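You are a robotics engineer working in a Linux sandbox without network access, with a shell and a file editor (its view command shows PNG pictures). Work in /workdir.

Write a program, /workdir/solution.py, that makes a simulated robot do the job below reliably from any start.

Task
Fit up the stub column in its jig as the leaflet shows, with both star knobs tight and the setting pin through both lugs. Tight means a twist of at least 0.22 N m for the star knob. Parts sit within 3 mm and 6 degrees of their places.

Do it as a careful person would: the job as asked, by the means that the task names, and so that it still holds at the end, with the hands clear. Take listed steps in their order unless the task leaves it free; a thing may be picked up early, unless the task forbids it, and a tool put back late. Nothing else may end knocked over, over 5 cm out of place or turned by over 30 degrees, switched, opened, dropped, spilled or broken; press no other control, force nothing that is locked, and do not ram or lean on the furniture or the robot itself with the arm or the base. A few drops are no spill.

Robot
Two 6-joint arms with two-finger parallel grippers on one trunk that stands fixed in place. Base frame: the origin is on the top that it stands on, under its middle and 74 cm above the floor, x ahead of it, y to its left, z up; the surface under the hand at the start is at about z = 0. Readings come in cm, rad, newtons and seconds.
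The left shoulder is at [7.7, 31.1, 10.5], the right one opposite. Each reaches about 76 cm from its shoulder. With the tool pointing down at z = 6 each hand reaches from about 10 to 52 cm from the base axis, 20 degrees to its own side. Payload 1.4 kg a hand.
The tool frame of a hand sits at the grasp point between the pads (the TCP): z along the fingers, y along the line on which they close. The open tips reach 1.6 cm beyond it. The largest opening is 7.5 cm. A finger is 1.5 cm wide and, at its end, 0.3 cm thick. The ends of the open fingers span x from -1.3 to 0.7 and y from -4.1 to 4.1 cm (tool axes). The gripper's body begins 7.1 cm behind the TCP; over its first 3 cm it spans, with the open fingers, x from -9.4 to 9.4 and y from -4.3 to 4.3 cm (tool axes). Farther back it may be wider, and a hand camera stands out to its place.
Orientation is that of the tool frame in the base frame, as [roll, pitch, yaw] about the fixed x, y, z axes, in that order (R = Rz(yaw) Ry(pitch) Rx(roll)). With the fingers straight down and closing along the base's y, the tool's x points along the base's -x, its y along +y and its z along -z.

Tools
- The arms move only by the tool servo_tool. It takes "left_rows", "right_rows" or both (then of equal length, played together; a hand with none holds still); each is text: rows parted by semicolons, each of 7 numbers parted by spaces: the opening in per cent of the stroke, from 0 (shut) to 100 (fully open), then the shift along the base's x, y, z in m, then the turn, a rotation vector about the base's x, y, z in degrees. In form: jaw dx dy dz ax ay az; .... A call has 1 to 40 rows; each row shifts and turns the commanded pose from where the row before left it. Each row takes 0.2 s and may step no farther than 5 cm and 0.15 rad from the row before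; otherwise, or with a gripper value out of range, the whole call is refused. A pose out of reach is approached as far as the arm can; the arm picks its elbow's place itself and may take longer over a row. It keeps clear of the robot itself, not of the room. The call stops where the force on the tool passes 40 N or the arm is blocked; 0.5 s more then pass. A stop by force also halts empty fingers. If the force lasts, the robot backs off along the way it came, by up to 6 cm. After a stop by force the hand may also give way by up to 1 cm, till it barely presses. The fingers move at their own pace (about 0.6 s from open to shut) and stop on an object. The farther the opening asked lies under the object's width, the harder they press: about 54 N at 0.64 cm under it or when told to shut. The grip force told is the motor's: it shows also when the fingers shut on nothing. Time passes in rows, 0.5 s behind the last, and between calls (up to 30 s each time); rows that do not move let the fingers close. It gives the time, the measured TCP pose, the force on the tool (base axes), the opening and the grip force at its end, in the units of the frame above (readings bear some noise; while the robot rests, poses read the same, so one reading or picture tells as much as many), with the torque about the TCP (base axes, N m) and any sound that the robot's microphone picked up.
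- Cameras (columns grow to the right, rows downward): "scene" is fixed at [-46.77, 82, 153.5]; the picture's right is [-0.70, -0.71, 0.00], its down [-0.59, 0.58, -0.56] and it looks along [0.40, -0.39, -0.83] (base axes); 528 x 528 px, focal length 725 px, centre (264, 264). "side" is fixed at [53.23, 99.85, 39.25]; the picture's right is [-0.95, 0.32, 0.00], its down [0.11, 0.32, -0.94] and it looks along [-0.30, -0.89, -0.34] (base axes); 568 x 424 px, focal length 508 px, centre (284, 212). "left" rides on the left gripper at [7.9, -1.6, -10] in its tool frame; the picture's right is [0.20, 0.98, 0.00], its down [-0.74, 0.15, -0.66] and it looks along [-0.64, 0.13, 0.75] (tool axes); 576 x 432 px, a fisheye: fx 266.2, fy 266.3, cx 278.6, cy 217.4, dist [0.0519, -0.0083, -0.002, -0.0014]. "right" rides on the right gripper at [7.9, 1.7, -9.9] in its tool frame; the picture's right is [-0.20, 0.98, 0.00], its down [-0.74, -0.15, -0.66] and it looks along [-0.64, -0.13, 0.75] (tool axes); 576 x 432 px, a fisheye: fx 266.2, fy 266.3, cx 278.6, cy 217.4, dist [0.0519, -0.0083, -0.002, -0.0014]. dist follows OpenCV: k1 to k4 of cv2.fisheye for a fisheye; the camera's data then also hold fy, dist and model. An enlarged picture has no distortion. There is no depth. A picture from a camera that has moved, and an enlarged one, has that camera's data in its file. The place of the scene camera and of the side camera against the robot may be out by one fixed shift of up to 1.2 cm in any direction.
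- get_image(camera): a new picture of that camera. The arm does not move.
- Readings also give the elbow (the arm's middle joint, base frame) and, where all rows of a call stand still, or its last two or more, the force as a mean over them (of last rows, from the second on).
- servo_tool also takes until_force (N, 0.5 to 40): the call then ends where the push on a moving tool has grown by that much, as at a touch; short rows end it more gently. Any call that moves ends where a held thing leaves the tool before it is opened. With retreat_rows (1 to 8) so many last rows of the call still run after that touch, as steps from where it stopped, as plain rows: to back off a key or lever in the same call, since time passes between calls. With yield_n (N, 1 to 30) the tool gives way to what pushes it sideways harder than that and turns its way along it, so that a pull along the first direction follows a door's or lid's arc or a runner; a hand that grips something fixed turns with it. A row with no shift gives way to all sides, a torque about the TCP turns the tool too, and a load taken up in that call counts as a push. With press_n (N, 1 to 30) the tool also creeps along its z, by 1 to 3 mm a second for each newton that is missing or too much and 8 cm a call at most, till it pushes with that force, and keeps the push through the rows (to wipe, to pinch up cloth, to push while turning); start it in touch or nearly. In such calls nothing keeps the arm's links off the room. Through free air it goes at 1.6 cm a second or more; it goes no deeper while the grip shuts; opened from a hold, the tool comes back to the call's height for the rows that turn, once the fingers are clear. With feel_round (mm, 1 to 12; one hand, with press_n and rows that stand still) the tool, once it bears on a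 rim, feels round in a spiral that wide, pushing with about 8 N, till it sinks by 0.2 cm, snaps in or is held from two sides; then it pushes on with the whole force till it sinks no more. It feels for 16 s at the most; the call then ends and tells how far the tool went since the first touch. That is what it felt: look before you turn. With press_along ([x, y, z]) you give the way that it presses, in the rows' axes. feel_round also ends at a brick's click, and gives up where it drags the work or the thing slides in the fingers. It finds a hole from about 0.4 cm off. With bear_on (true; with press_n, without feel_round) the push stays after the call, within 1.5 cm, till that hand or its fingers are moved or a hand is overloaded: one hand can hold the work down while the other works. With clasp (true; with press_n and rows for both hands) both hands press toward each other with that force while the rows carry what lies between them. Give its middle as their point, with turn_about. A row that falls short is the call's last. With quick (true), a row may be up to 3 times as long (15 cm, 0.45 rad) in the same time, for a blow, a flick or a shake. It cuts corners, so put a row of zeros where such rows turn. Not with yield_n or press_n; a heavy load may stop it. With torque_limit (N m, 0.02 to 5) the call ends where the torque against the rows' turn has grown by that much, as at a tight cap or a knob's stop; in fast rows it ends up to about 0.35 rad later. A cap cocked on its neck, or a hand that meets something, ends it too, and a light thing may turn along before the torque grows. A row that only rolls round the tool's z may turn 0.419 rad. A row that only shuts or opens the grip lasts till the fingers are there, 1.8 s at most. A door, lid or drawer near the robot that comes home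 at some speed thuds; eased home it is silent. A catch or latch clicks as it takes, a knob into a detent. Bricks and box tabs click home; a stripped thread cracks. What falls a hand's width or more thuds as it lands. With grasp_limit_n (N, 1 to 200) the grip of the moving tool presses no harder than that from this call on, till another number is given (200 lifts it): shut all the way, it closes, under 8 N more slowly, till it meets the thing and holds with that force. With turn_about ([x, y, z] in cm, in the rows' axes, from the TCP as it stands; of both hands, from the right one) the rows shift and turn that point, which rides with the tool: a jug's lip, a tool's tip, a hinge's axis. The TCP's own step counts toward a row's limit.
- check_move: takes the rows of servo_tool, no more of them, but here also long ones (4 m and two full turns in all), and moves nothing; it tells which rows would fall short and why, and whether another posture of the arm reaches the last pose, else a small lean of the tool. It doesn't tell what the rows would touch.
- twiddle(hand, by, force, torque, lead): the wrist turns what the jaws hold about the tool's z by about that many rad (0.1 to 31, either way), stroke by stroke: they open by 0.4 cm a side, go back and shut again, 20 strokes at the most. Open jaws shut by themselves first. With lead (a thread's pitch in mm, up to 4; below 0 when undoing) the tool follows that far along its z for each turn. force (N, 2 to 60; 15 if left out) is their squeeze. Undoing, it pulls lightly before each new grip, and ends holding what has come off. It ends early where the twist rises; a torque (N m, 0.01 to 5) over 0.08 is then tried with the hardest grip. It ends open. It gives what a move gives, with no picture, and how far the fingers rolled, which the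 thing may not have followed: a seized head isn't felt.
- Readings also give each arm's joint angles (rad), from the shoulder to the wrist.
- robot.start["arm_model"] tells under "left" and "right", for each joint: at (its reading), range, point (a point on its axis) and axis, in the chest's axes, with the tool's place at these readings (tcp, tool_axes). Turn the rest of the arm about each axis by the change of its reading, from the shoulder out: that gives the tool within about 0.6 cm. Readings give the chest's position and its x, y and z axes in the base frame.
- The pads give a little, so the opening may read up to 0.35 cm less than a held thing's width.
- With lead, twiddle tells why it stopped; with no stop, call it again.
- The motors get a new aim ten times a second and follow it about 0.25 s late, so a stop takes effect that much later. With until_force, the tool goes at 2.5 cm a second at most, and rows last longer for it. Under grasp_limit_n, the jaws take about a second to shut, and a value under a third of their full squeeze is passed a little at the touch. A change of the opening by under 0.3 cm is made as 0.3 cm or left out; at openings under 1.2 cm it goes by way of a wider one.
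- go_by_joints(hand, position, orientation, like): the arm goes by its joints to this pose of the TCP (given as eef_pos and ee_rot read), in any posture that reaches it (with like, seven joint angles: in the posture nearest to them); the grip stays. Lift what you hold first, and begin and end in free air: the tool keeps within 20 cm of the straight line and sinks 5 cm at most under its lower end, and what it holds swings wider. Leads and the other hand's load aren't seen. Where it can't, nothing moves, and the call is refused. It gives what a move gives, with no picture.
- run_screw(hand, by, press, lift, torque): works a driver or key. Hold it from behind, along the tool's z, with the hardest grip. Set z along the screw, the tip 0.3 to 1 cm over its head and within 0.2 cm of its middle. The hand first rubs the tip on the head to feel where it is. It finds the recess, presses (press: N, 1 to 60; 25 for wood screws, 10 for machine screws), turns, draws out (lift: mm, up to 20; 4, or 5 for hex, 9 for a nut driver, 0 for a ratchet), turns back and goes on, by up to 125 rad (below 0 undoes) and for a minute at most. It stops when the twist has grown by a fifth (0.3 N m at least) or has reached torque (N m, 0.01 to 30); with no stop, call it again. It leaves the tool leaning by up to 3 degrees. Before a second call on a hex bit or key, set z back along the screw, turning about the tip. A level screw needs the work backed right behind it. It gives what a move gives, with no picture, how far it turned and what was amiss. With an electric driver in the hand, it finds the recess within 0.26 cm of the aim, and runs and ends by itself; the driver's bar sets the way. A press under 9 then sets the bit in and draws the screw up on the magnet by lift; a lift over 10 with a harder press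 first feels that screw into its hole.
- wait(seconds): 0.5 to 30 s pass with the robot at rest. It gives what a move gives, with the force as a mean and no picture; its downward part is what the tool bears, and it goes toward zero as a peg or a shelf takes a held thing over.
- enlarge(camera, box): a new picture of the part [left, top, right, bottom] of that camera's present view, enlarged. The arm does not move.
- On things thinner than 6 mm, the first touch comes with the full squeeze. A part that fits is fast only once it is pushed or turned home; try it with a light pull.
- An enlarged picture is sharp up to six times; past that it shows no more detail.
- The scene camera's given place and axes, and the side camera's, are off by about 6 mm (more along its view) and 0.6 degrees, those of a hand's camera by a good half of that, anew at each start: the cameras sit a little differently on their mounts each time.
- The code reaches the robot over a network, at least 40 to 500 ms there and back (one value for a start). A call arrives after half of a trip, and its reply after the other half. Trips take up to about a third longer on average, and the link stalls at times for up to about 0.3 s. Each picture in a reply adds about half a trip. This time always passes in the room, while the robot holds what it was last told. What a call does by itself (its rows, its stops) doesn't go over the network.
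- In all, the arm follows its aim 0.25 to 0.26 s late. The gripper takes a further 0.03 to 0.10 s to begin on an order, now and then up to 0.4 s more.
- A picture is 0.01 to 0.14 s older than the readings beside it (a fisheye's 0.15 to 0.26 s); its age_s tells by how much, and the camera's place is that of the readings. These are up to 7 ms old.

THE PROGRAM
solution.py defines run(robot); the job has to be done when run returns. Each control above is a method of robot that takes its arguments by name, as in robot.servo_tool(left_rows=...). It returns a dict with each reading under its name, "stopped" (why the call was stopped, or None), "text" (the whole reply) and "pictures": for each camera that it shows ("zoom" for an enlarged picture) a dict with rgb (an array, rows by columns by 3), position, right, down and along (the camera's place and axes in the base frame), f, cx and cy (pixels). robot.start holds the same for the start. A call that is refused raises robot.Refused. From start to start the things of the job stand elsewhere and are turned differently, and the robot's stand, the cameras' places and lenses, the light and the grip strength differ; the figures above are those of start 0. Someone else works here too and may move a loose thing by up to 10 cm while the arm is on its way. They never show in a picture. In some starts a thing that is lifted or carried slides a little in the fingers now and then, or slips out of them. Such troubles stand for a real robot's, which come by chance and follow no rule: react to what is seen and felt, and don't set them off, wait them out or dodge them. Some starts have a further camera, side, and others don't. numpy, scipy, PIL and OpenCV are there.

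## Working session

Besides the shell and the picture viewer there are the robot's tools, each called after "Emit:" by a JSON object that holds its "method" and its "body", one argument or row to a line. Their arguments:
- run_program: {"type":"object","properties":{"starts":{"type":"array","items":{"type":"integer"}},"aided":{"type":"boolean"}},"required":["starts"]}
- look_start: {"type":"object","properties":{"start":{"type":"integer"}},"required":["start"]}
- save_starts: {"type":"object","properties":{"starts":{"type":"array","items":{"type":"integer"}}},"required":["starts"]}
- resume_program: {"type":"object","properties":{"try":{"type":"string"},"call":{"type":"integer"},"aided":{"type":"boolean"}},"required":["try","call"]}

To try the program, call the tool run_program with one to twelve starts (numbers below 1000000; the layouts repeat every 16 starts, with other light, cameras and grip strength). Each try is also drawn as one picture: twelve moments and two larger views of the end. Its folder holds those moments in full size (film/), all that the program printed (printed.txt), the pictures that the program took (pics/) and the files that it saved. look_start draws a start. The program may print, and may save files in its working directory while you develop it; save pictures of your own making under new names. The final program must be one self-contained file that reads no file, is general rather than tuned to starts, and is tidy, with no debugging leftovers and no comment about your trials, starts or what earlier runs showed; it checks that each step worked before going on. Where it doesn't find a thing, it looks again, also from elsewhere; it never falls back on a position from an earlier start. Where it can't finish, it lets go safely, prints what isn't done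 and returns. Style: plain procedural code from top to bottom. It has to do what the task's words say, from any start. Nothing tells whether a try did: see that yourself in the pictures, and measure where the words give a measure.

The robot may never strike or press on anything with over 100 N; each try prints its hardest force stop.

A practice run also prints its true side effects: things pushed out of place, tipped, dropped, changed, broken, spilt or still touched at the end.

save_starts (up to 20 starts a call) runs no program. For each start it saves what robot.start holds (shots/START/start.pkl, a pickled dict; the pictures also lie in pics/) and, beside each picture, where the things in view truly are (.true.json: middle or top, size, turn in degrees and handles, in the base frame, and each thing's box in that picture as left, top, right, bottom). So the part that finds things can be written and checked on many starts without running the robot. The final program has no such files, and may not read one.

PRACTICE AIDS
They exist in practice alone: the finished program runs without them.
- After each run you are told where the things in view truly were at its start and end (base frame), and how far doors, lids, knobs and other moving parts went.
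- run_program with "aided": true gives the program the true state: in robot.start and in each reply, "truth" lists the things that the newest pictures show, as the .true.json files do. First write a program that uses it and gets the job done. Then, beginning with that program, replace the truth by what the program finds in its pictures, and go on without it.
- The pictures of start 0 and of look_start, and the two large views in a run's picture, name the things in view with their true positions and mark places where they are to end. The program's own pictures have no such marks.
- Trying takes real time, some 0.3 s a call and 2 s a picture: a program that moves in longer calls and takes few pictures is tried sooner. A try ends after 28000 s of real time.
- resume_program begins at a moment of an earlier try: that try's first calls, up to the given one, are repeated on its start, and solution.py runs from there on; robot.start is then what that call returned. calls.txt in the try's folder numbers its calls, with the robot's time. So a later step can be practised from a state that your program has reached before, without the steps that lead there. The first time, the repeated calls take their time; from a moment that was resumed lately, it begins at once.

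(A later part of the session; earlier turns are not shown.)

```bash
cd /workdir; ls; ls dev; wc -l dev/*.py
```

```text
dev
pics
runs
shots
solution.py
start0
A
G
L
S
__pycache__
arm.py
base.py
c_fit.py
c_model.py
dbg.py
devtools.py
drawb.py
drawl.py
find.py
full.py
geo.py
handle.py
kin.py
m.py
m_fing.py
m_fing2.py
m_hold.py
m_jig.py
m_more.py
m_rest.py
m_sole.py
meas.py
parts.py
plan.py
rp.py
see.py
sub.py
t1.py
t2.py
t3.py
t4.py
t5.py
t6.py
track.py
why.py
   292 dev/arm.py
    55 dev/base.py
    21 dev/c_fit.py
    31 dev/c_model.py
     8 dev/dbg.py
    32 dev/devtools.py
    17 dev/drawb.py
    16 dev/drawl.py
   214 dev/find.py
    13 dev/full.py
   210 dev/geo.py
   687 dev/handle.py
    66 dev/kin.py
    11 dev/m.py
    52 dev/m_fing.py
    71 dev/m_fing2.py
    30 dev/m_hold.py
    29 dev/m_jig.py
    42 dev/m_more.py
    18 dev/m_rest.py
    19 dev/m_sole.py
    87 dev/meas.py
   108 dev/parts.py
   192 dev/plan.py
    17 dev/rp.py
    92 dev/see.py
     2 dev/sub.py
    17 dev/t1.py
    20 dev/t2.py
    15 dev/t3.py
    39 dev/t4.py
     7 dev/t5.py
    15 dev/t6.py
   217 dev/track.py
    26 dev/why.py
  2788 total
```

```bash
cd /workdir/dev; cat geo.py kin.py track.py parts.py
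```

```text
import itertools
import numpy as np
import cv2
from scipy.optimize import least_squares
from scipy.spatial.transform import Rotation

# ---------------------------------------------------------------- poses (cm, degrees)

def pose(position=(0, 0, 0), rotation=None):
    M = np.eye(4)
    M[:3, 3] = position
    if rotation is not None:
        M[:3, :3] = rotation
    return M


def shift(x=0.0, y=0.0, z=0.0):
    return pose((x, y, z))


def turn(axis, degrees):
    return pose(rotation=Rotation.from_euler(axis, degrees, degrees=True).as_matrix())


def flat(x, y, z, yaw):
    return shift(x, y, z) @ turn('z', yaw)


def inverse(M):
    return pose(-M[:3, :3].T @ M[:3, 3], M[:3, :3].T)


def apply(M, points):
    return np.asarray(points, float) @ M[:3, :3].T + M[:3, 3]


def from_twist(v):
    return pose(v[:3], Rotation.from_rotvec(v[3:]).as_matrix())


def to_twist(M):
    return np.r_[M[:3, 3], Rotation.from_matrix(M[:3, :3]).as_rotvec()]


def yaw_of(M):
    return np.degrees(np.arctan2(M[1, 0], M[0, 0]))


def wrap(angle, period=360.0):
    return (angle + period / 2) % period - period / 2


def unit(v):
    return v / (np.linalg.norm(v, axis=-1, keepdims=True) + 1e-12)


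# ---------------------------------------------------------------- cameras

def camera_pose(picture):
    u, _, vt = np.linalg.svd(np.array([picture['right'], picture['down'], picture['along']], float).T)
    return pose(picture['position'], u @ vt)


def project(picture, P):
    """Pixels of points given in the camera's own frame."""
    if 'dist' not in picture:
        return picture['f'] * P[..., :2] / np.maximum(P[..., 2:], 1e-3) + (picture['cx'], picture['cy'])
    r = np.hypot(P[..., 0], P[..., 1]) + 1e-9
    angle = np.minimum(np.arctan2(r, P[..., 2]), 1.5)
    k, a = picture['dist'], angle * angle
    scale = angle * (1 + a * (k[0] + a * (k[1] + a * (k[2] + a * k[3])))) / r
    return P[..., :2] * scale[..., None] * (picture['f'], picture['fy']) + (picture['cx'], picture['cy'])


def sight(picture, pixels):
    """Unit rays of pixels, in the camera's own frame."""
    xy = (np.asarray(pixels, float) - (picture['cx'], picture['cy'])) / (picture['f'], picture.get('fy', picture['f']))
    if 'dist' not in picture:
        return unit(np.concatenate([xy, np.ones_like(xy[..., :1])], -1))
    r = np.linalg.norm(xy, axis=-1, keepdims=True) + 1e-9
    angle, k = r.copy(), picture['dist']
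    for _ in range(8):
        a = angle * angle
        angle = r / (1 + a * (k[0] + a * (k[1] + a * (k[2] + a * k[3]))))
    return np.concatenate([xy / r * np.sin(angle), np.cos(angle)], -1)


def on_level(picture, camera, pixels, z):
    d = sight(picture, pixels) @ camera[:3, :3].T
    return camera[:3, 3] + d * ((z - camera[2, 3]) / np.minimum(d[..., 2], -1e-3))[..., None]


# ---------------------------------------------------------------- solids

def solid(faces):
    """A mesh from plane faces; each is a list of loops, the outer one anticlockwise from outside."""
    triangles, owner, normals, sides = [], [], [], {}
    for loops in faces:
        outer = np.array(loops[0], float)
        normal = unit(np.cross(outer, np.roll(outer, -1, 0)).sum(0))
        for loop in loops:
            loop = np.array(loop, float)
            for i in range(1, len(loop) - 1):
                triangles.append(loop[[0, i, i + 1]])
                owner.append(len(normals))
            for a, b in zip(loop, np.roll(loop, -1, 0)):
                key = frozenset((tuple(a.round(6)), tuple(b.round(6))))
                sides.setdefault(key, [a, b]).append(normal)
        normals.append(normal)
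    edges = np.array([s for s in sides.values() if len(s) == 4])
    return {'triangles': np.array(triangles), 'owner': np.array(owner), 'normals': np.array(normals)[owner],
            'edges': edges[:, :2], 'beside': edges[:, 2:]}


def anticlockwise(outline):
    p = np.array(outline, float)
    q = np.roll(p, -1, 0)
    return p if (p[:, 0] * q[:, 1] - p[:, 1] * q[:, 0]).sum() > 0 else p[::-1]


def prism(outline, z0, z1, holes=()):
    loops = [anticlockwise(outline)] + [anticlockwise(h)[::-1] for h in holes]
    faces = [[[(x, y, z1) for x, y in loop] for loop in loops], [[(x, y, z0) for x, y in loop[::-1]] for loop in loops]]
    for loop in loops:
        for a, b in zip(loop, np.roll(loop, -1, 0)):
            faces.append([[(*a, z0), (*b, z0), (*b, z1), (*a, z1)]])
    return solid(faces)


def loft(rings):
    """A solid through rings of points, each anticlockwise about the way to the next."""
    faces = [[rings[0][::-1]], [rings[-1]]]
    for low, high in zip(rings, rings[1:]):
        for i in range(len(low)):
            faces.append([[low[i - 1], low[i], high[i], high[i - 1]]])
    return solid(faces)


def circle(x, y, radius, n=20):
    a = np.arange(n) * 2 * np.pi / n
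    return np.c_[x + radius * np.cos(a), y + radius * np.sin(a)]


def oblong(x, y, length, width, chamfer=0.0):
    a, b, c = length / 2, width / 2, chamfer
    if not c:
        return np.array([(-a, -b), (a, -b), (a, b), (-a, b)]) + (x, y)
    return np.array([(c - a, -b), (a - c, -b), (a, c - b), (a, b - c), (a - c, b), (c - a, b), (-a, b - c), (-a, c - b)]) + (x, y)


def lathe(x, y, profile, n=20):
    return loft([[(*p, z) for p in circle(x, y, radius, n)] for radius, z in profile])


def moved(mesh, M):
    R = M[:3, :3].T
    return dict(mesh, triangles=apply(M, mesh['triangles']), edges=apply(M, mesh['edges']),
                normals=mesh['normals'] @ R, beside=mesh['beside'] @ R)


def joined(meshes):
    first = np.cumsum([0] + [m['owner'][-1] + 1 for m in meshes])
    whole = {key: np.concatenate([m[key] for m in meshes]) for key in ('triangles', 'normals', 'edges', 'beside')}
    return dict(whole, owner=np.concatenate([m['owner'] + n for m, n in zip(meshes, first)]))


def hidden(points, mesh, eye, slack=0.04):
    """Which points the mesh hides from the eye; all three are in one frame."""
    corners = mesh['triangles'] - eye
    depth = np.einsum('ij,ij->i', corners[:, 0], mesh['normals'])
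    front = depth < 0
    covered = np.zeros(len(points), bool)
    if not front.any() or not len(points):
        return covered
    corners, normals, depth = corners[front], mesh['normals'][front], depth[front]
    distance = np.linalg.norm(points - eye, axis=1)
    rays = (points - eye) / distance[:, None]
    spokes = unit(corners.reshape(-1, 3))
    middle = unit(spokes.mean(0))
    cone = (spokes @ middle).min()
    near = np.flatnonzero(rays @ middle >= (cone if cone > 0 else -1))
    rays = rays[near] + (1.1e-6, 2.3e-6, 0.7e-6)
    above = sum((rays @ np.cross(corners[:, i - 1], corners[:, i]).T > 0).astype(np.int8) for i in range(3))
    starts = np.flatnonzero(np.diff(mesh['owner'][front], prepend=-1))
    winding = np.add.reduceat((above == 0).astype(np.int8) - (above == 3), starts, axis=1)
    reach = depth[starts] / np.minimum(rays @ normals[starts].T, -1e-9)
    covered[near] = ((winding != 0) & (reach < distance[near, None] - slack)).any(1)
    return covered


#DEV{
import os, pickle, time
cv2.setNumThreads(1)
np.set_printoptions(precision=2, suppress=True, linewidth=200)
def note(*a):
    with open('log.txt', 'a') as f:
        print(*[round(float(x), 2) if isinstance(x, (float, np.floating)) else x for x in a], file=f)
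SNAPS=[0]
def snap(scene, views, label):
    from track import outline
    ims=[]
    for pic,cam in views:
        im=pic['rgb'][:,:,::-1].copy(); s=outline(scene,pic,cam,4)
        cols=[(0,255,0),(0,255,255),(255,0,255),(255,255,0),(0,128,255)]; names=list(scene)
        for o,(u,v) in zip(s['owner'],s['pixels']): im[int(v),int(u)]=cols[names.index(o)%5]
        ims.append(np.pad(im,((0,576-im.shape[0]),(0,0),(0,0))))
    SNAPS[0]+=1; os.makedirs('snaps',exist_ok=True)
    cv2.imwrite(f'snaps/{SNAPS[0]:03d}.jpg',np.hstack(ims),[1,92]); return SNAPS[0]
from devtools import checkpoint
#DEV}
from geo import *

# ---------------------------------------------------------------- the arms

SIDE = {'left': 1.0, 'right': -1.0}
DOWN = pose(rotation=np.diag([-1.0, 1.0, -1.0]))
UPPER_ARM, FOREARM, WRIST = 26.4, (24.5, 6.0), 7.4
DRAWN = {hand: {'foot': np.array([6, 30 * side, 10.5]), 'pads': np.array([-4.4, 0, -16.63])} for hand, side in SIDE.items()}
LOWEST = np.array([-2.5, -1.536, 0.035, -1.536, -1.536, -2.06])
HIGHEST = np.array([2.5, 2.059, 3.054, 1.536, 1.536, 2.06])


def spin(axis, angle):
    i, j = (axis + 1) % 3, (axis + 2) % 3
    M = np.zeros(np.shape(angle) + (4, 4))
    M[..., axis, axis] = M[..., 3, 3] = 1
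    M[..., i, i] = M[..., j, j] = np.cos(angle)
    M[..., j, i] = np.sin(angle)
    M[..., i, j] = -M[..., j, i]
    return M


def links(arm, q):
    """The frames of the six joints and of the tool, for one set of angles or for many."""
    frames = [pose(arm['foot']) @ spin(2, q[..., 0])]
    frames.append(frames[-1] @ shift(2) @ spin(1, q[..., 1]))
    frames.append(frames[-1] @ shift(z=UPPER_ARM) @ spin(1, q[..., 2] - np.pi / 2))
    frames.append(frames[-1] @ shift(FOREARM[0], 0, FOREARM[1]) @ spin(1, q[..., 3] - np.pi / 2))
    frames.append(frames[-1] @ shift(z=-WRIST) @ spin(0, q[..., 4]))
    frames.append(frames[-1] @ spin(2, q[..., 5]))
    return frames + [frames[-1] @ pose(arm['pads']) @ DOWN]


def jacobian(arm, q):
    frames = links(arm, q)
    axes = np.array([frame[:3, axis] for frame, axis in zip(frames, (2, 1, 1, 1, 0, 2))])
    levers = frames[-1][:3, 3] - np.array([frame[:3, 3] for frame in frames[:6]])
    return np.vstack([np.cross(axes, levers).T, axes.T])


def joints_for(arm, tool):
    """The joint angles for a tool pose, limits aside; None beyond the arm's length."""
    wrist = tool @ DOWN @ pose(-arm['pads'])
    x, y, z = wrist[:3, 3] - arm['foot']
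    yaw = np.arctan2(y, x)
    R = spin(2, -yaw)[:3, :3] @ wrist[:3, :3]
    pitch = np.arctan2(R[0, 2], R[2, 2])
    r, z = np.hypot(x, y) - 2 + WRIST * np.sin(pitch), z + WRIST * np.cos(pitch)
    forearm = np.hypot(*FOREARM)
    cosine = (r * r + z * z - UPPER_ARM ** 2 - forearm ** 2) / (2 * UPPER_ARM * forearm)
    if abs(cosine) > 1:
        return None
    bend = np.arccos(cosine)
    shoulder = np.arctan2(r, z) - np.arctan2(forearm * np.sin(bend), UPPER_ARM + forearm * cosine)
    elbow = bend + np.arctan2(FOREARM[1], FOREARM[0])
    return np.array([yaw, shoulder, elbow, pitch + np.pi - shoulder - elbow,
                     -np.arcsin(np.clip(R[1, 2], -1, 1)), np.arctan2(R[1, 0], R[1, 1])])


def aimed(position, heading, lean=0.0):
    """A tool pose whose camera looks toward the heading; the fingers lean forward from straight down."""
    return flat(*position, heading) @ turn('y', -lean) @ DOWN


def tool_read(reply, hand):
    return pose(reply[hand + '_eef_pos'], Rotation.from_euler('xyz', reply[hand + '_ee_rot']).as_matrix())
from kin import *

# ---------------------------------------------------------------- fitting edges of known shapes to pictures
# A scene maps names to nodes. A node stands at a pose in its parent's frame and may be moved by the fit;
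# its doubt is a 6 x 6 root of the covariance of that pose.

ROUNDING = 0.012


def doubt(x=0.0, y=0.0, z=0.0, roll=0.0, pitch=0.0, yaw=0.0):
    return np.diag([x, y, z, *np.radians([roll, pitch, yaw])])


def node(parent, at, mesh=None, root=None, traced=True):
    return {'parent': parent, 'at': at, 'mesh': mesh, 'root': root, 'traced': traced, 'u': np.zeros(6)}


def lineage(scene, name):
    return [] if name is None else [name] + lineage(scene, scene[name]['parent'])


def local(n):
    return n['at'] if n['root'] is None else n['at'] @ from_twist(n['root'] @ n['u'])


def placed(scene, name):
    return np.eye(4) if name is None else placed(scene, scene[name]['parent']) @ local(scene[name])


def gradients(picture, blur):
    """Colour gradients of the picture, in units of what counts as a clear edge."""
    store = picture.setdefault('gradients', {})
    if blur not in store:
        image = cv2.GaussianBlur(16 * np.sqrt(picture['rgb'].astype(np.float32) + 6), (0, 0), blur)
        gx, gy = cv2.Sobel(image, -1, 1, 0), cv2.Sobel(image, -1, 0, 1)
        grain = np.median(np.linalg.norm(gx[::5, ::5], axis=2))
        clear = max(3.5 * grain, 36 / (blur + 0.5))
        store[blur] = gx / clear, gy / clear
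    return store[blur]


def in_picture(picture, pixels, border=3):
    height, width = picture['rgb'].shape[:2]
    inside = ((pixels > border) & (pixels < (width - border, height - border))).all(-1)
    if 'dist' in picture:
        inside &= np.linalg.norm(pixels - (picture['cx'], picture['cy']), axis=-1) < 1.03 * picture['f']
    return inside


def edge_points(picture, mesh, M, spacing):
    """Points along the mesh's edges that face the camera, with their ways, in the mesh's frame, and their edges' numbers."""
    edges, beside = mesh['edges'], mesh['beside']
    facing = np.einsum('ijk,ik->ij', beside, inverse(M)[:3, 3] - edges.mean(1)) > 0
    sharp = np.einsum('ij,ij->i', beside[:, 0], beside[:, 1]) < 0.8
    edges = edges[np.where(sharp, facing.any(1), facing[:, 0] != facing[:, 1])]
    ends = unit(apply(M, edges))
    length = picture['f'] * np.linalg.norm(ends[:, 1] - ends[:, 0], axis=1) / spacing
    marks = np.arange(0.5, length.sum())
    which = np.searchsorted(np.cumsum(length), marks)
    part = (np.cumsum(length)[which] - marks) / length[which]
    way = edges[which, 1] - edges[which, 0]
    points = edges[which, 0] + way * part[:, None]
    seen = apply(M, points)
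    keep = (seen[:, 2] > 1) & in_picture(picture, project(picture, seen))
    return points[keep], unit(way[keep]), which[keep]


def outline(scene, picture, camera, spacing):
    """The edge points that the camera should see: owner, place in the owner's frame, pixel and normal."""
    to_camera = inverse(placed(scene, camera))
    frames = {name: to_camera @ placed(scene, name) for name, n in scene.items() if n['mesh'] is not None}
    owner, edge, own, points, ways = [], [], [], [], []
    for name, M in frames.items():
        if scene[name]['traced']:
            P, way, which = edge_points(picture, scene[name]['mesh'], M, spacing)
            owner += [name] * len(P)
            edge += list(which)
            own.append(P)
            points.append(apply(M, P))
            ways.append(way @ M[:3, :3].T)
    owner, own, points, ways = np.array(owner, str), np.vstack(own), np.vstack(points), np.vstack(ways)
    keep = np.ones(len(points), bool)
    for name, M in frames.items():
        back = inverse(M)
        keep[keep] = ~hidden(apply(back, points[keep]), scene[name]['mesh'], back[:3, 3])
    pixels = project(picture, points[keep])
    along = unit(project(picture, points[keep] + 0.01 * ways[keep]) - pixels)
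    return {'owner': owner[keep], 'edge': np.array(edge)[keep], 'own': own[keep], 'points': points[keep], 'pixels': pixels,
            'normals': np.c_[-along[:, 1], along[:, 0]]}


def edges_near(picture, pixels, normals, radius):
    """Offsets along each normal, and strengths, of the best few edges that run the right way."""
    gx, gy = gradients(picture, 0.8 if radius < 8 else 1.4)
    steps = np.arange(-radius - 1, radius + 2)
    along = np.c_[normals[:, 1], -normals[:, 0]]
    across_sum = along_sum = 0
    for aside in (-1.5, 0, 1.5):
        at = (pixels[:, None] + normals[:, None] * steps[:, None] + along[:, None] * aside - 0.5).astype(np.float32)
        x, y = (cv2.remap(g, at[..., 0], at[..., 1], cv2.INTER_LINEAR) for g in (gx, gy))
        across_sum = across_sum + x * normals[:, :1, None] + y * normals[:, 1:, None]
        along_sum = along_sum + x * along[:, :1, None] + y * along[:, 1:, None]
    g = np.linalg.norm(across_sum, axis=2) / 3
    clean = g - np.linalg.norm(along_sum, axis=2) / 2
    before, here, after = g[:, :-2], g[:, 1:-1], g[:, 2:]
    strength = np.where((here >= after) & (here > before) & (clean[:, 1:-1] > 0.25), clean[:, 1:-1], 0)
    offsets = steps[1:-1] + 0.5 * (before - after) / np.minimum(before - 2 * here + after, -1e-6)
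    best = np.argsort(-strength, axis=1)[:, :4]
    strength = np.take_along_axis(strength, best, 1)
    return np.take_along_axis(offsets, best, 1).clip(-99, 99), strength / np.sqrt(1 + strength ** 2)


def fit(scene, views, radii, spacing=5):
    """Moves the doubtful nodes onto the edges in the views, each a picture and its camera's node."""
    free = [name for name, n in scene.items() if n['root'] is not None]
    for radius in radii:
        found = []
        for picture, camera in views:
            seen = outline(scene, picture, camera, spacing)
            if len(seen['own']):
                found.append((picture, camera, seen, *edges_near(picture, seen['pixels'], seen['normals'], radius)))
        for width in radius * np.array([0.6, 0.45, 0.33, 0.25]):
            H = np.eye(6 * len(free))
            b = -np.concatenate([scene[name]['u'] for name in free])
            poses = {name: placed(scene, name) for name in scene}
            support = {}
            for picture, camera, seen, offsets, strengths in found:
                to_camera = inverse(poses[camera])
                for name in np.unique(seen['owner']):
                    rows = seen['owner'] == name
                    P, normals = apply(to_camera @ poses[name], seen['own'][rows]), seen['normals'][rows]
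                    pixels = project(picture, P)
                    slope = np.stack([((project(picture, P + step) - pixels) * normals).sum(1) for step in 1e-3 * np.eye(3)], 1) * 1e3
                    misses = offsets[rows] - ((pixels - seen['pixels'][rows]) * normals).sum(1)[:, None]
                    likely = strengths[rows] * np.exp(-0.5 * (misses / width) ** 2)
                    pick = np.arange(len(P)), likely.argmax(1)
                    weight = likely[pick] / (likely[pick] + 0.25) / max(width, 1.0) ** 2
                    carriers, eyes = lineage(scene, name), lineage(scene, camera)
                    J = np.zeros((len(P), len(b)))
                    for k, other in enumerate(free):
                        sign = (other in carriers) - (other in eyes)
                        if sign:
                            M = to_camera @ poses[other]
                            pull = slope @ M[:3, :3]
                            J[:, 6 * k:6 * k + 6] = sign * np.c_[pull, np.cross(apply(inverse(M), P), pull)] @ scene[other]['root']
                    # The points of one edge share an error, as edges are a little rounded.
                    terms = np.c_[J, misses[pick]]
                    starts = np.flatnonzero(np.diff(seen['edge'][rows], prepend=-1))
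                    sums = np.add.reduceat(terms * weight[:, None], starts)
                    blunt = (ROUNDING * np.linalg.norm(slope, axis=1, keepdims=True)) ** 2
                    shared = np.add.reduceat(weight, starts) + 1 / blunt[starts, 0]
                    products = terms.T @ (terms * weight[:, None]) - sums.T @ (sums / shared[:, None])
                    H += products[:-1, :-1]
                    b += products[:-1, -1]
                    matched = (strengths[rows] * np.exp(-0.5 * misses ** 2 / (1 + blunt))).max(1).sum()
                    support[name] = support.get(name, 0) + np.array([matched, len(P)])
            for name, step in zip(free, np.linalg.solve(H, b).reshape(-1, 6)):
                scene[name]['u'] = scene[name]['u'] + step
    covariance = np.linalg.inv(H)
    for k, name in enumerate(free):
        root = scene[name]['root']
        scene[name]['covariance'] = root @ covariance[6 * k:6 * k + 6, 6 * k:6 * k + 6] @ root.T
    for name, n in scene.items():
        n['matched'], n['expected'] = support.get(name, (0.0, 0.0))


def edge_maps(picture, blur):
    """For each of eight directions, how near each pixel is to an edge across that direction, from 0 to 255."""
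    if 'maps' not in picture:
        gx, gy = gradients(picture, 0.8)
        xx, xy, yy = (gx * gx).sum(2), (gx * gy).sum(2), (gy * gy).sum(2)
        picture['maps'] = []
        for angle in np.arange(8) * np.pi / 8:
            c, s = np.float32(np.cos(angle)), np.float32(np.sin(angle))
            across = np.maximum(c * c * xx + 2 * c * s * xy + s * s * yy, 0)
            strength = np.maximum(np.sqrt(across) - 1.5 * np.sqrt(np.maximum(xx + yy - across, 0)) - 0.2, 0)
            picture['maps'].append((255 * strength / (1 + strength)).astype(np.uint8))
    reach = np.ones((2 * int(blur / 2) + 1,) * 2, np.uint8)
    maps = np.array([cv2.GaussianBlur(cv2.dilate(m, reach), (0, 0), blur) for m in picture['maps']])
    maps[:, [0, -1]] = maps[:, :, [0, -1]] = 0
    return maps


def search(scene, name, picture, camera, blurs=(6, 4, 2.5, 1.5, 1), count=1500):
    """Tries many poses of one node within its doubt and moves it to the one that meets most edges."""
    n = scene[name]
    seen = outline(scene, picture, camera, 4)
    is_eye = name in lineage(scene, camera)
    rows = np.flatnonzero([(name in lineage(scene, owner)) != is_eye for owner in seen['owner']])
    if len(rows) < 8:
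        return
    rows = rows[np.linspace(0, len(rows) - 1, min(len(rows), 260)).astype(int)]
    bins = np.round(np.arctan2(seen['normals'][rows, 1], seen['normals'][rows, 0]) / (np.pi / 8)).astype(int) % 8
    to_camera = inverse(placed(scene, camera))
    rest = to_camera @ placed(scene, n['parent']) @ n['at']
    now = to_camera @ placed(scene, name)
    own = apply(inverse(rest if is_eye else now), seen['points'][rows])
    height, width = picture['rgb'].shape[:2]
    rng = np.random.default_rng(0)
    used = np.abs(n['root']).sum(0) > 0
    tries = np.vstack([n['u'], rng.normal(size=(2 * count, 6)) * used])
    for blur in blurs:
        maps = edge_maps(picture, blur)
        for _ in range(2):
            twists = tries @ n['root'].T
            R = Rotation.from_rotvec(twists[:, 3:]).as_matrix()
            if is_eye:
                P = apply(now, (own - twists[:, None, :3]) @ R)
            else:
                P = apply(rest, own @ R.transpose(0, 2, 1) + twists[:, None, :3])
            pixels = project(picture, P).astype(int)
            score = maps[bins, pixels[..., 1].clip(0, height - 1), pixels[..., 0].clip(0, width - 1)].mean(1) / 255
            order = np.argsort(0.002 * (tries ** 2).sum(1) - score)
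            best = tries[order[:max(count // 25, 12)]]
            first, second, third = (best[rng.integers(len(best), size=count)] for _ in range(3))
            tries = np.vstack([best, first + rng.uniform(0.1, 0.7, (count, 1)) * (second - third)])
    n['u'] = best[0]
from track import *

# ---------------------------------------------------------------- the shapes of things
# Each thing's frame lies on the face that it rests on. Blocks are what the arms keep clear of.

BOTH = (-1, 1)
UPRIGHT = turn('x', 90)
BOARD = turn('y', -32)


def jig_mesh():
    solids = [prism(oblong(0, 0, 19, 30, 0.4), 0, 2, [circle(a * 7.8, y, 0.8, 14) for a in BOTH for y in range(-10, 11, 5)])]
    for a in BOTH:
        solids += [lathe(a * 4.8, -a * 4.8, [(0.65, 2), (0.65, 2.9), (0.3, 3.72)], 14),
                   lathe(a * 4.5, a * 9, [(0.5, 2), (0.5, 4.62)], 14),
                   prism(oblong(a * 4.5, a * 12.1, 3.55, 1.8), 2, 2.58)]
        for b in BOTH:
            solids += [prism(oblong(a * 4.5 + b * 1.565, a * 12.1, 0.4, 1.55), 2.58, 3.2),
                       prism(circle(a * 8.1, b * 13.6, 0.5, 14), 2, 2.03)]
    return joined(solids)


def holder_mesh():
    slots = [oblong(-4.25, 7.5 - 5 * k, 2.1, 0.7) for k in range(4)] + [oblong(4.25, 7.5 - 5 * k, 2.5, 0.7) for k in range(2)]
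    solids = [prism(oblong(0, 0, 15.5, 20), 0, 2, slots)]
    for a in BOTH:
        solids.append(prism(oblong(4.25 + a * 2.3, -5.5, 0.8, 4), 2, 2.8))
        solids += [prism(oblong(4.25 + a * 2.3, -5.5 + b * 1.06, 0.8, 0.58), 2.8, 3.2) for b in BOTH]
    return joined(solids)


def rest_mesh():
    return joined([prism(oblong(0, 0, 15, 23.5), 0, 0.8)] + [prism(oblong(a * 3.05, 0, 1, 22.5), 0.8, 2) for a in BOTH])


def sole_mesh():
    holes = [oblong(0, 0, 5.1, 5.1)] + [circle(a * 4.8, b * 4.8, 0.705, 16) for a in BOTH for b in BOTH]
    holes += [oblong(a * 4.5, 0, 2, 0.66) for a in BOTH] + [oblong(0, a * 4.5, 0.66, 2) for a in BOTH]
    return prism(oblong(0, 0, 13, 13, 0.2), 0, 0.6, holes)


def head_mesh():
    holes = [oblong(a * 2.35, 0, 0.4, 2.1) for a in BOTH] + [oblong(0, a * 1.6, 2.4, 0.66) for a in BOTH]
    return prism(oblong(0, 0, 9.4, 5.6, 0.2), 0, 0.6, holes)


def post_mesh():
    tube = prism(oblong(0, 0, 5, 5, 0.2), 0, 10, [oblong(0, 0, 4.4, 4.4, 0.1)])
    return joined([tube] + [prism(oblong(a * 2.35, 0, 0.3, 2), 10, 10.6) for a in BOTH])


def knob_mesh():
    angle = np.arange(36) * np.pi / 18
    radius = 1.8 + 0.2 * np.cos(6 * angle)
    star = np.c_[radius * np.cos(angle), radius * np.sin(angle)]
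    return joined([prism(star, 0.87, 2.4, [circle(0, 0, 0.55)]), lathe(0, 0, [(1.15, 0), (1.15, 0.87)], 24)])


def tabbed(profile, tab, holes=()):
    """An upright plate whose profile begins and ends on its foot, with a tab below."""
    half = [(tab / 2 - 0.05, -0.56), (tab / 2, -0.42), (tab / 2, 0)]
    under = [(-x, z) for x, z in half[::-1]] + half
    return moved(prism(under + profile, -0.29, 0.29, holes), UPRIGHT)


MESH = {
    'jig': jig_mesh(), 'holder': holder_mesh(), 'rest': rest_mesh(),
    'leaflet': moved(prism(oblong(0, 0, 0.3, 42), 0, 30), inverse(BOARD)),
    'sole': sole_mesh(), 'head': head_mesh(), 'post': post_mesh(), 'knob': knob_mesh(),
    'strap': prism(oblong(0, 0, 7, 2.4, 0.2), 0, 1, [circle(0, 0, 0.58)]),
    'gusset': tabbed([(1.8, 0), (1.8, 1.15), (-0.3, 6), (-1.9, 6), (-1.9, 0.6), (-1.3, 0)], 1.9),
    'lug': tabbed([(2.2, 0), (2.2, 4.1), (1.9, 4.4), (-1.9, 4.4), (-2.2, 4.1), (-2.2, 0)], 2.3, [circle(0, 2.6, 0.7)]),
    'pin': moved(lathe(0, 0, [(0.35, -4.5), (0.627, -3.6), (0.627, 3.6), (0.35, 4.5)], 24), turn('y', 90))}


def block(x, y, length, width, low, high, frame=np.eye(4)):
    return frame @ shift(x, y, (low + high) / 2), np.array([length, width, high - low]) / 2


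BLOCKS = {
    'jig': [block(0, 0, 19, 30, 0, 2)] + [b for a in BOTH for b in (
        block(a * 4.8, -a * 4.8, 1.2, 1.2, 2, 3.7), block(a * 4.5, a * 9, 1, 1, 2, 4.6), block(a * 4.5, a * 12.1, 3.6, 1.8, 2, 3.2))],
    'holder': [block(0, 0, 15.5, 20, 0, 2)] + [b for a in BOTH for b in (
        block(4.25 + a * 2.3, -5.5, 0.8, 4, 2, 2.8), block(4.25 + a * 2.3, -5.5, 0.8, 2.7, 2.8, 3.2))],
    'rest': [block(0, 0, 15, 23.5, 0, 0.8)] + [block(a * 3.05, 0, 1, 22.5, 0.8, 2) for a in BOTH],
    'leaflet': [block(5, 0, 11, 43, 0, 31, inverse(BOARD)), block(10, 0, 20, 43, 0, 1)],
    'sole': [block(0, 0, 13, 13, 0, 0.6)], 'head': [block(0, 0, 9.4, 5.6, 0, 0.6)],
    'post': [block(0, 0, 5, 5, 0, 10), block(0, 0, 5, 2, 10, 10.6)],
    'knob': [block(0, 0, 3.8, 3.8, 0, 2.4)], 'strap': [block(0, 0, 7, 2.4, 0, 1)],
    'gusset': [block(-0.05, 0, 3.7, 0.6, -0.6, 2.5), block(-0.35, 0, 3.1, 0.6, 2.5, 4.2), block(-0.7, 0, 2.4, 0.6, 4.2, 6)],
    'lug': [block(0, 0, 4.4, 0.6, -0.6, 4.4)], 'pin': [block(0, 0, 9, 1.2, -0.6, 0.6)]}

# A finger's sections in the tool frame: z, front, back, and its inner and outer side beyond the opening.
FINGER = [(-6.3, 0.55, -7.9, 0.4, 2.7), (-3.3, 0.42, -5.18, 0.216, 1.646), (-1.09, 0.37, -3.2, 0.085, 0.76),
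          (0.2, 0.36, -2.03, 0.005, 0.538), (1.6, 0.37, -0.756, 0.0, 0.285)]
PALM = prism(oblong(-4.3, 0, 10.6, 9.8), -16, -6.3)


def fingers_mesh(opening, spare=0.0):
    fingers = []
    for side in BOTH:
        rings = []
        for z, front, back, inner, outer in FINGER:
            ring = [(back - spare, inner - spare), (front + spare, inner - spare),
                    (front + spare, outer + spare), (back - spare, inner + 0.25 + spare)]
            rings.append([(x, side * (opening / 2 + y), z + spare) for x, y in ring[::side]])
        fingers.append(loft(rings))
    return joined(fingers)
```

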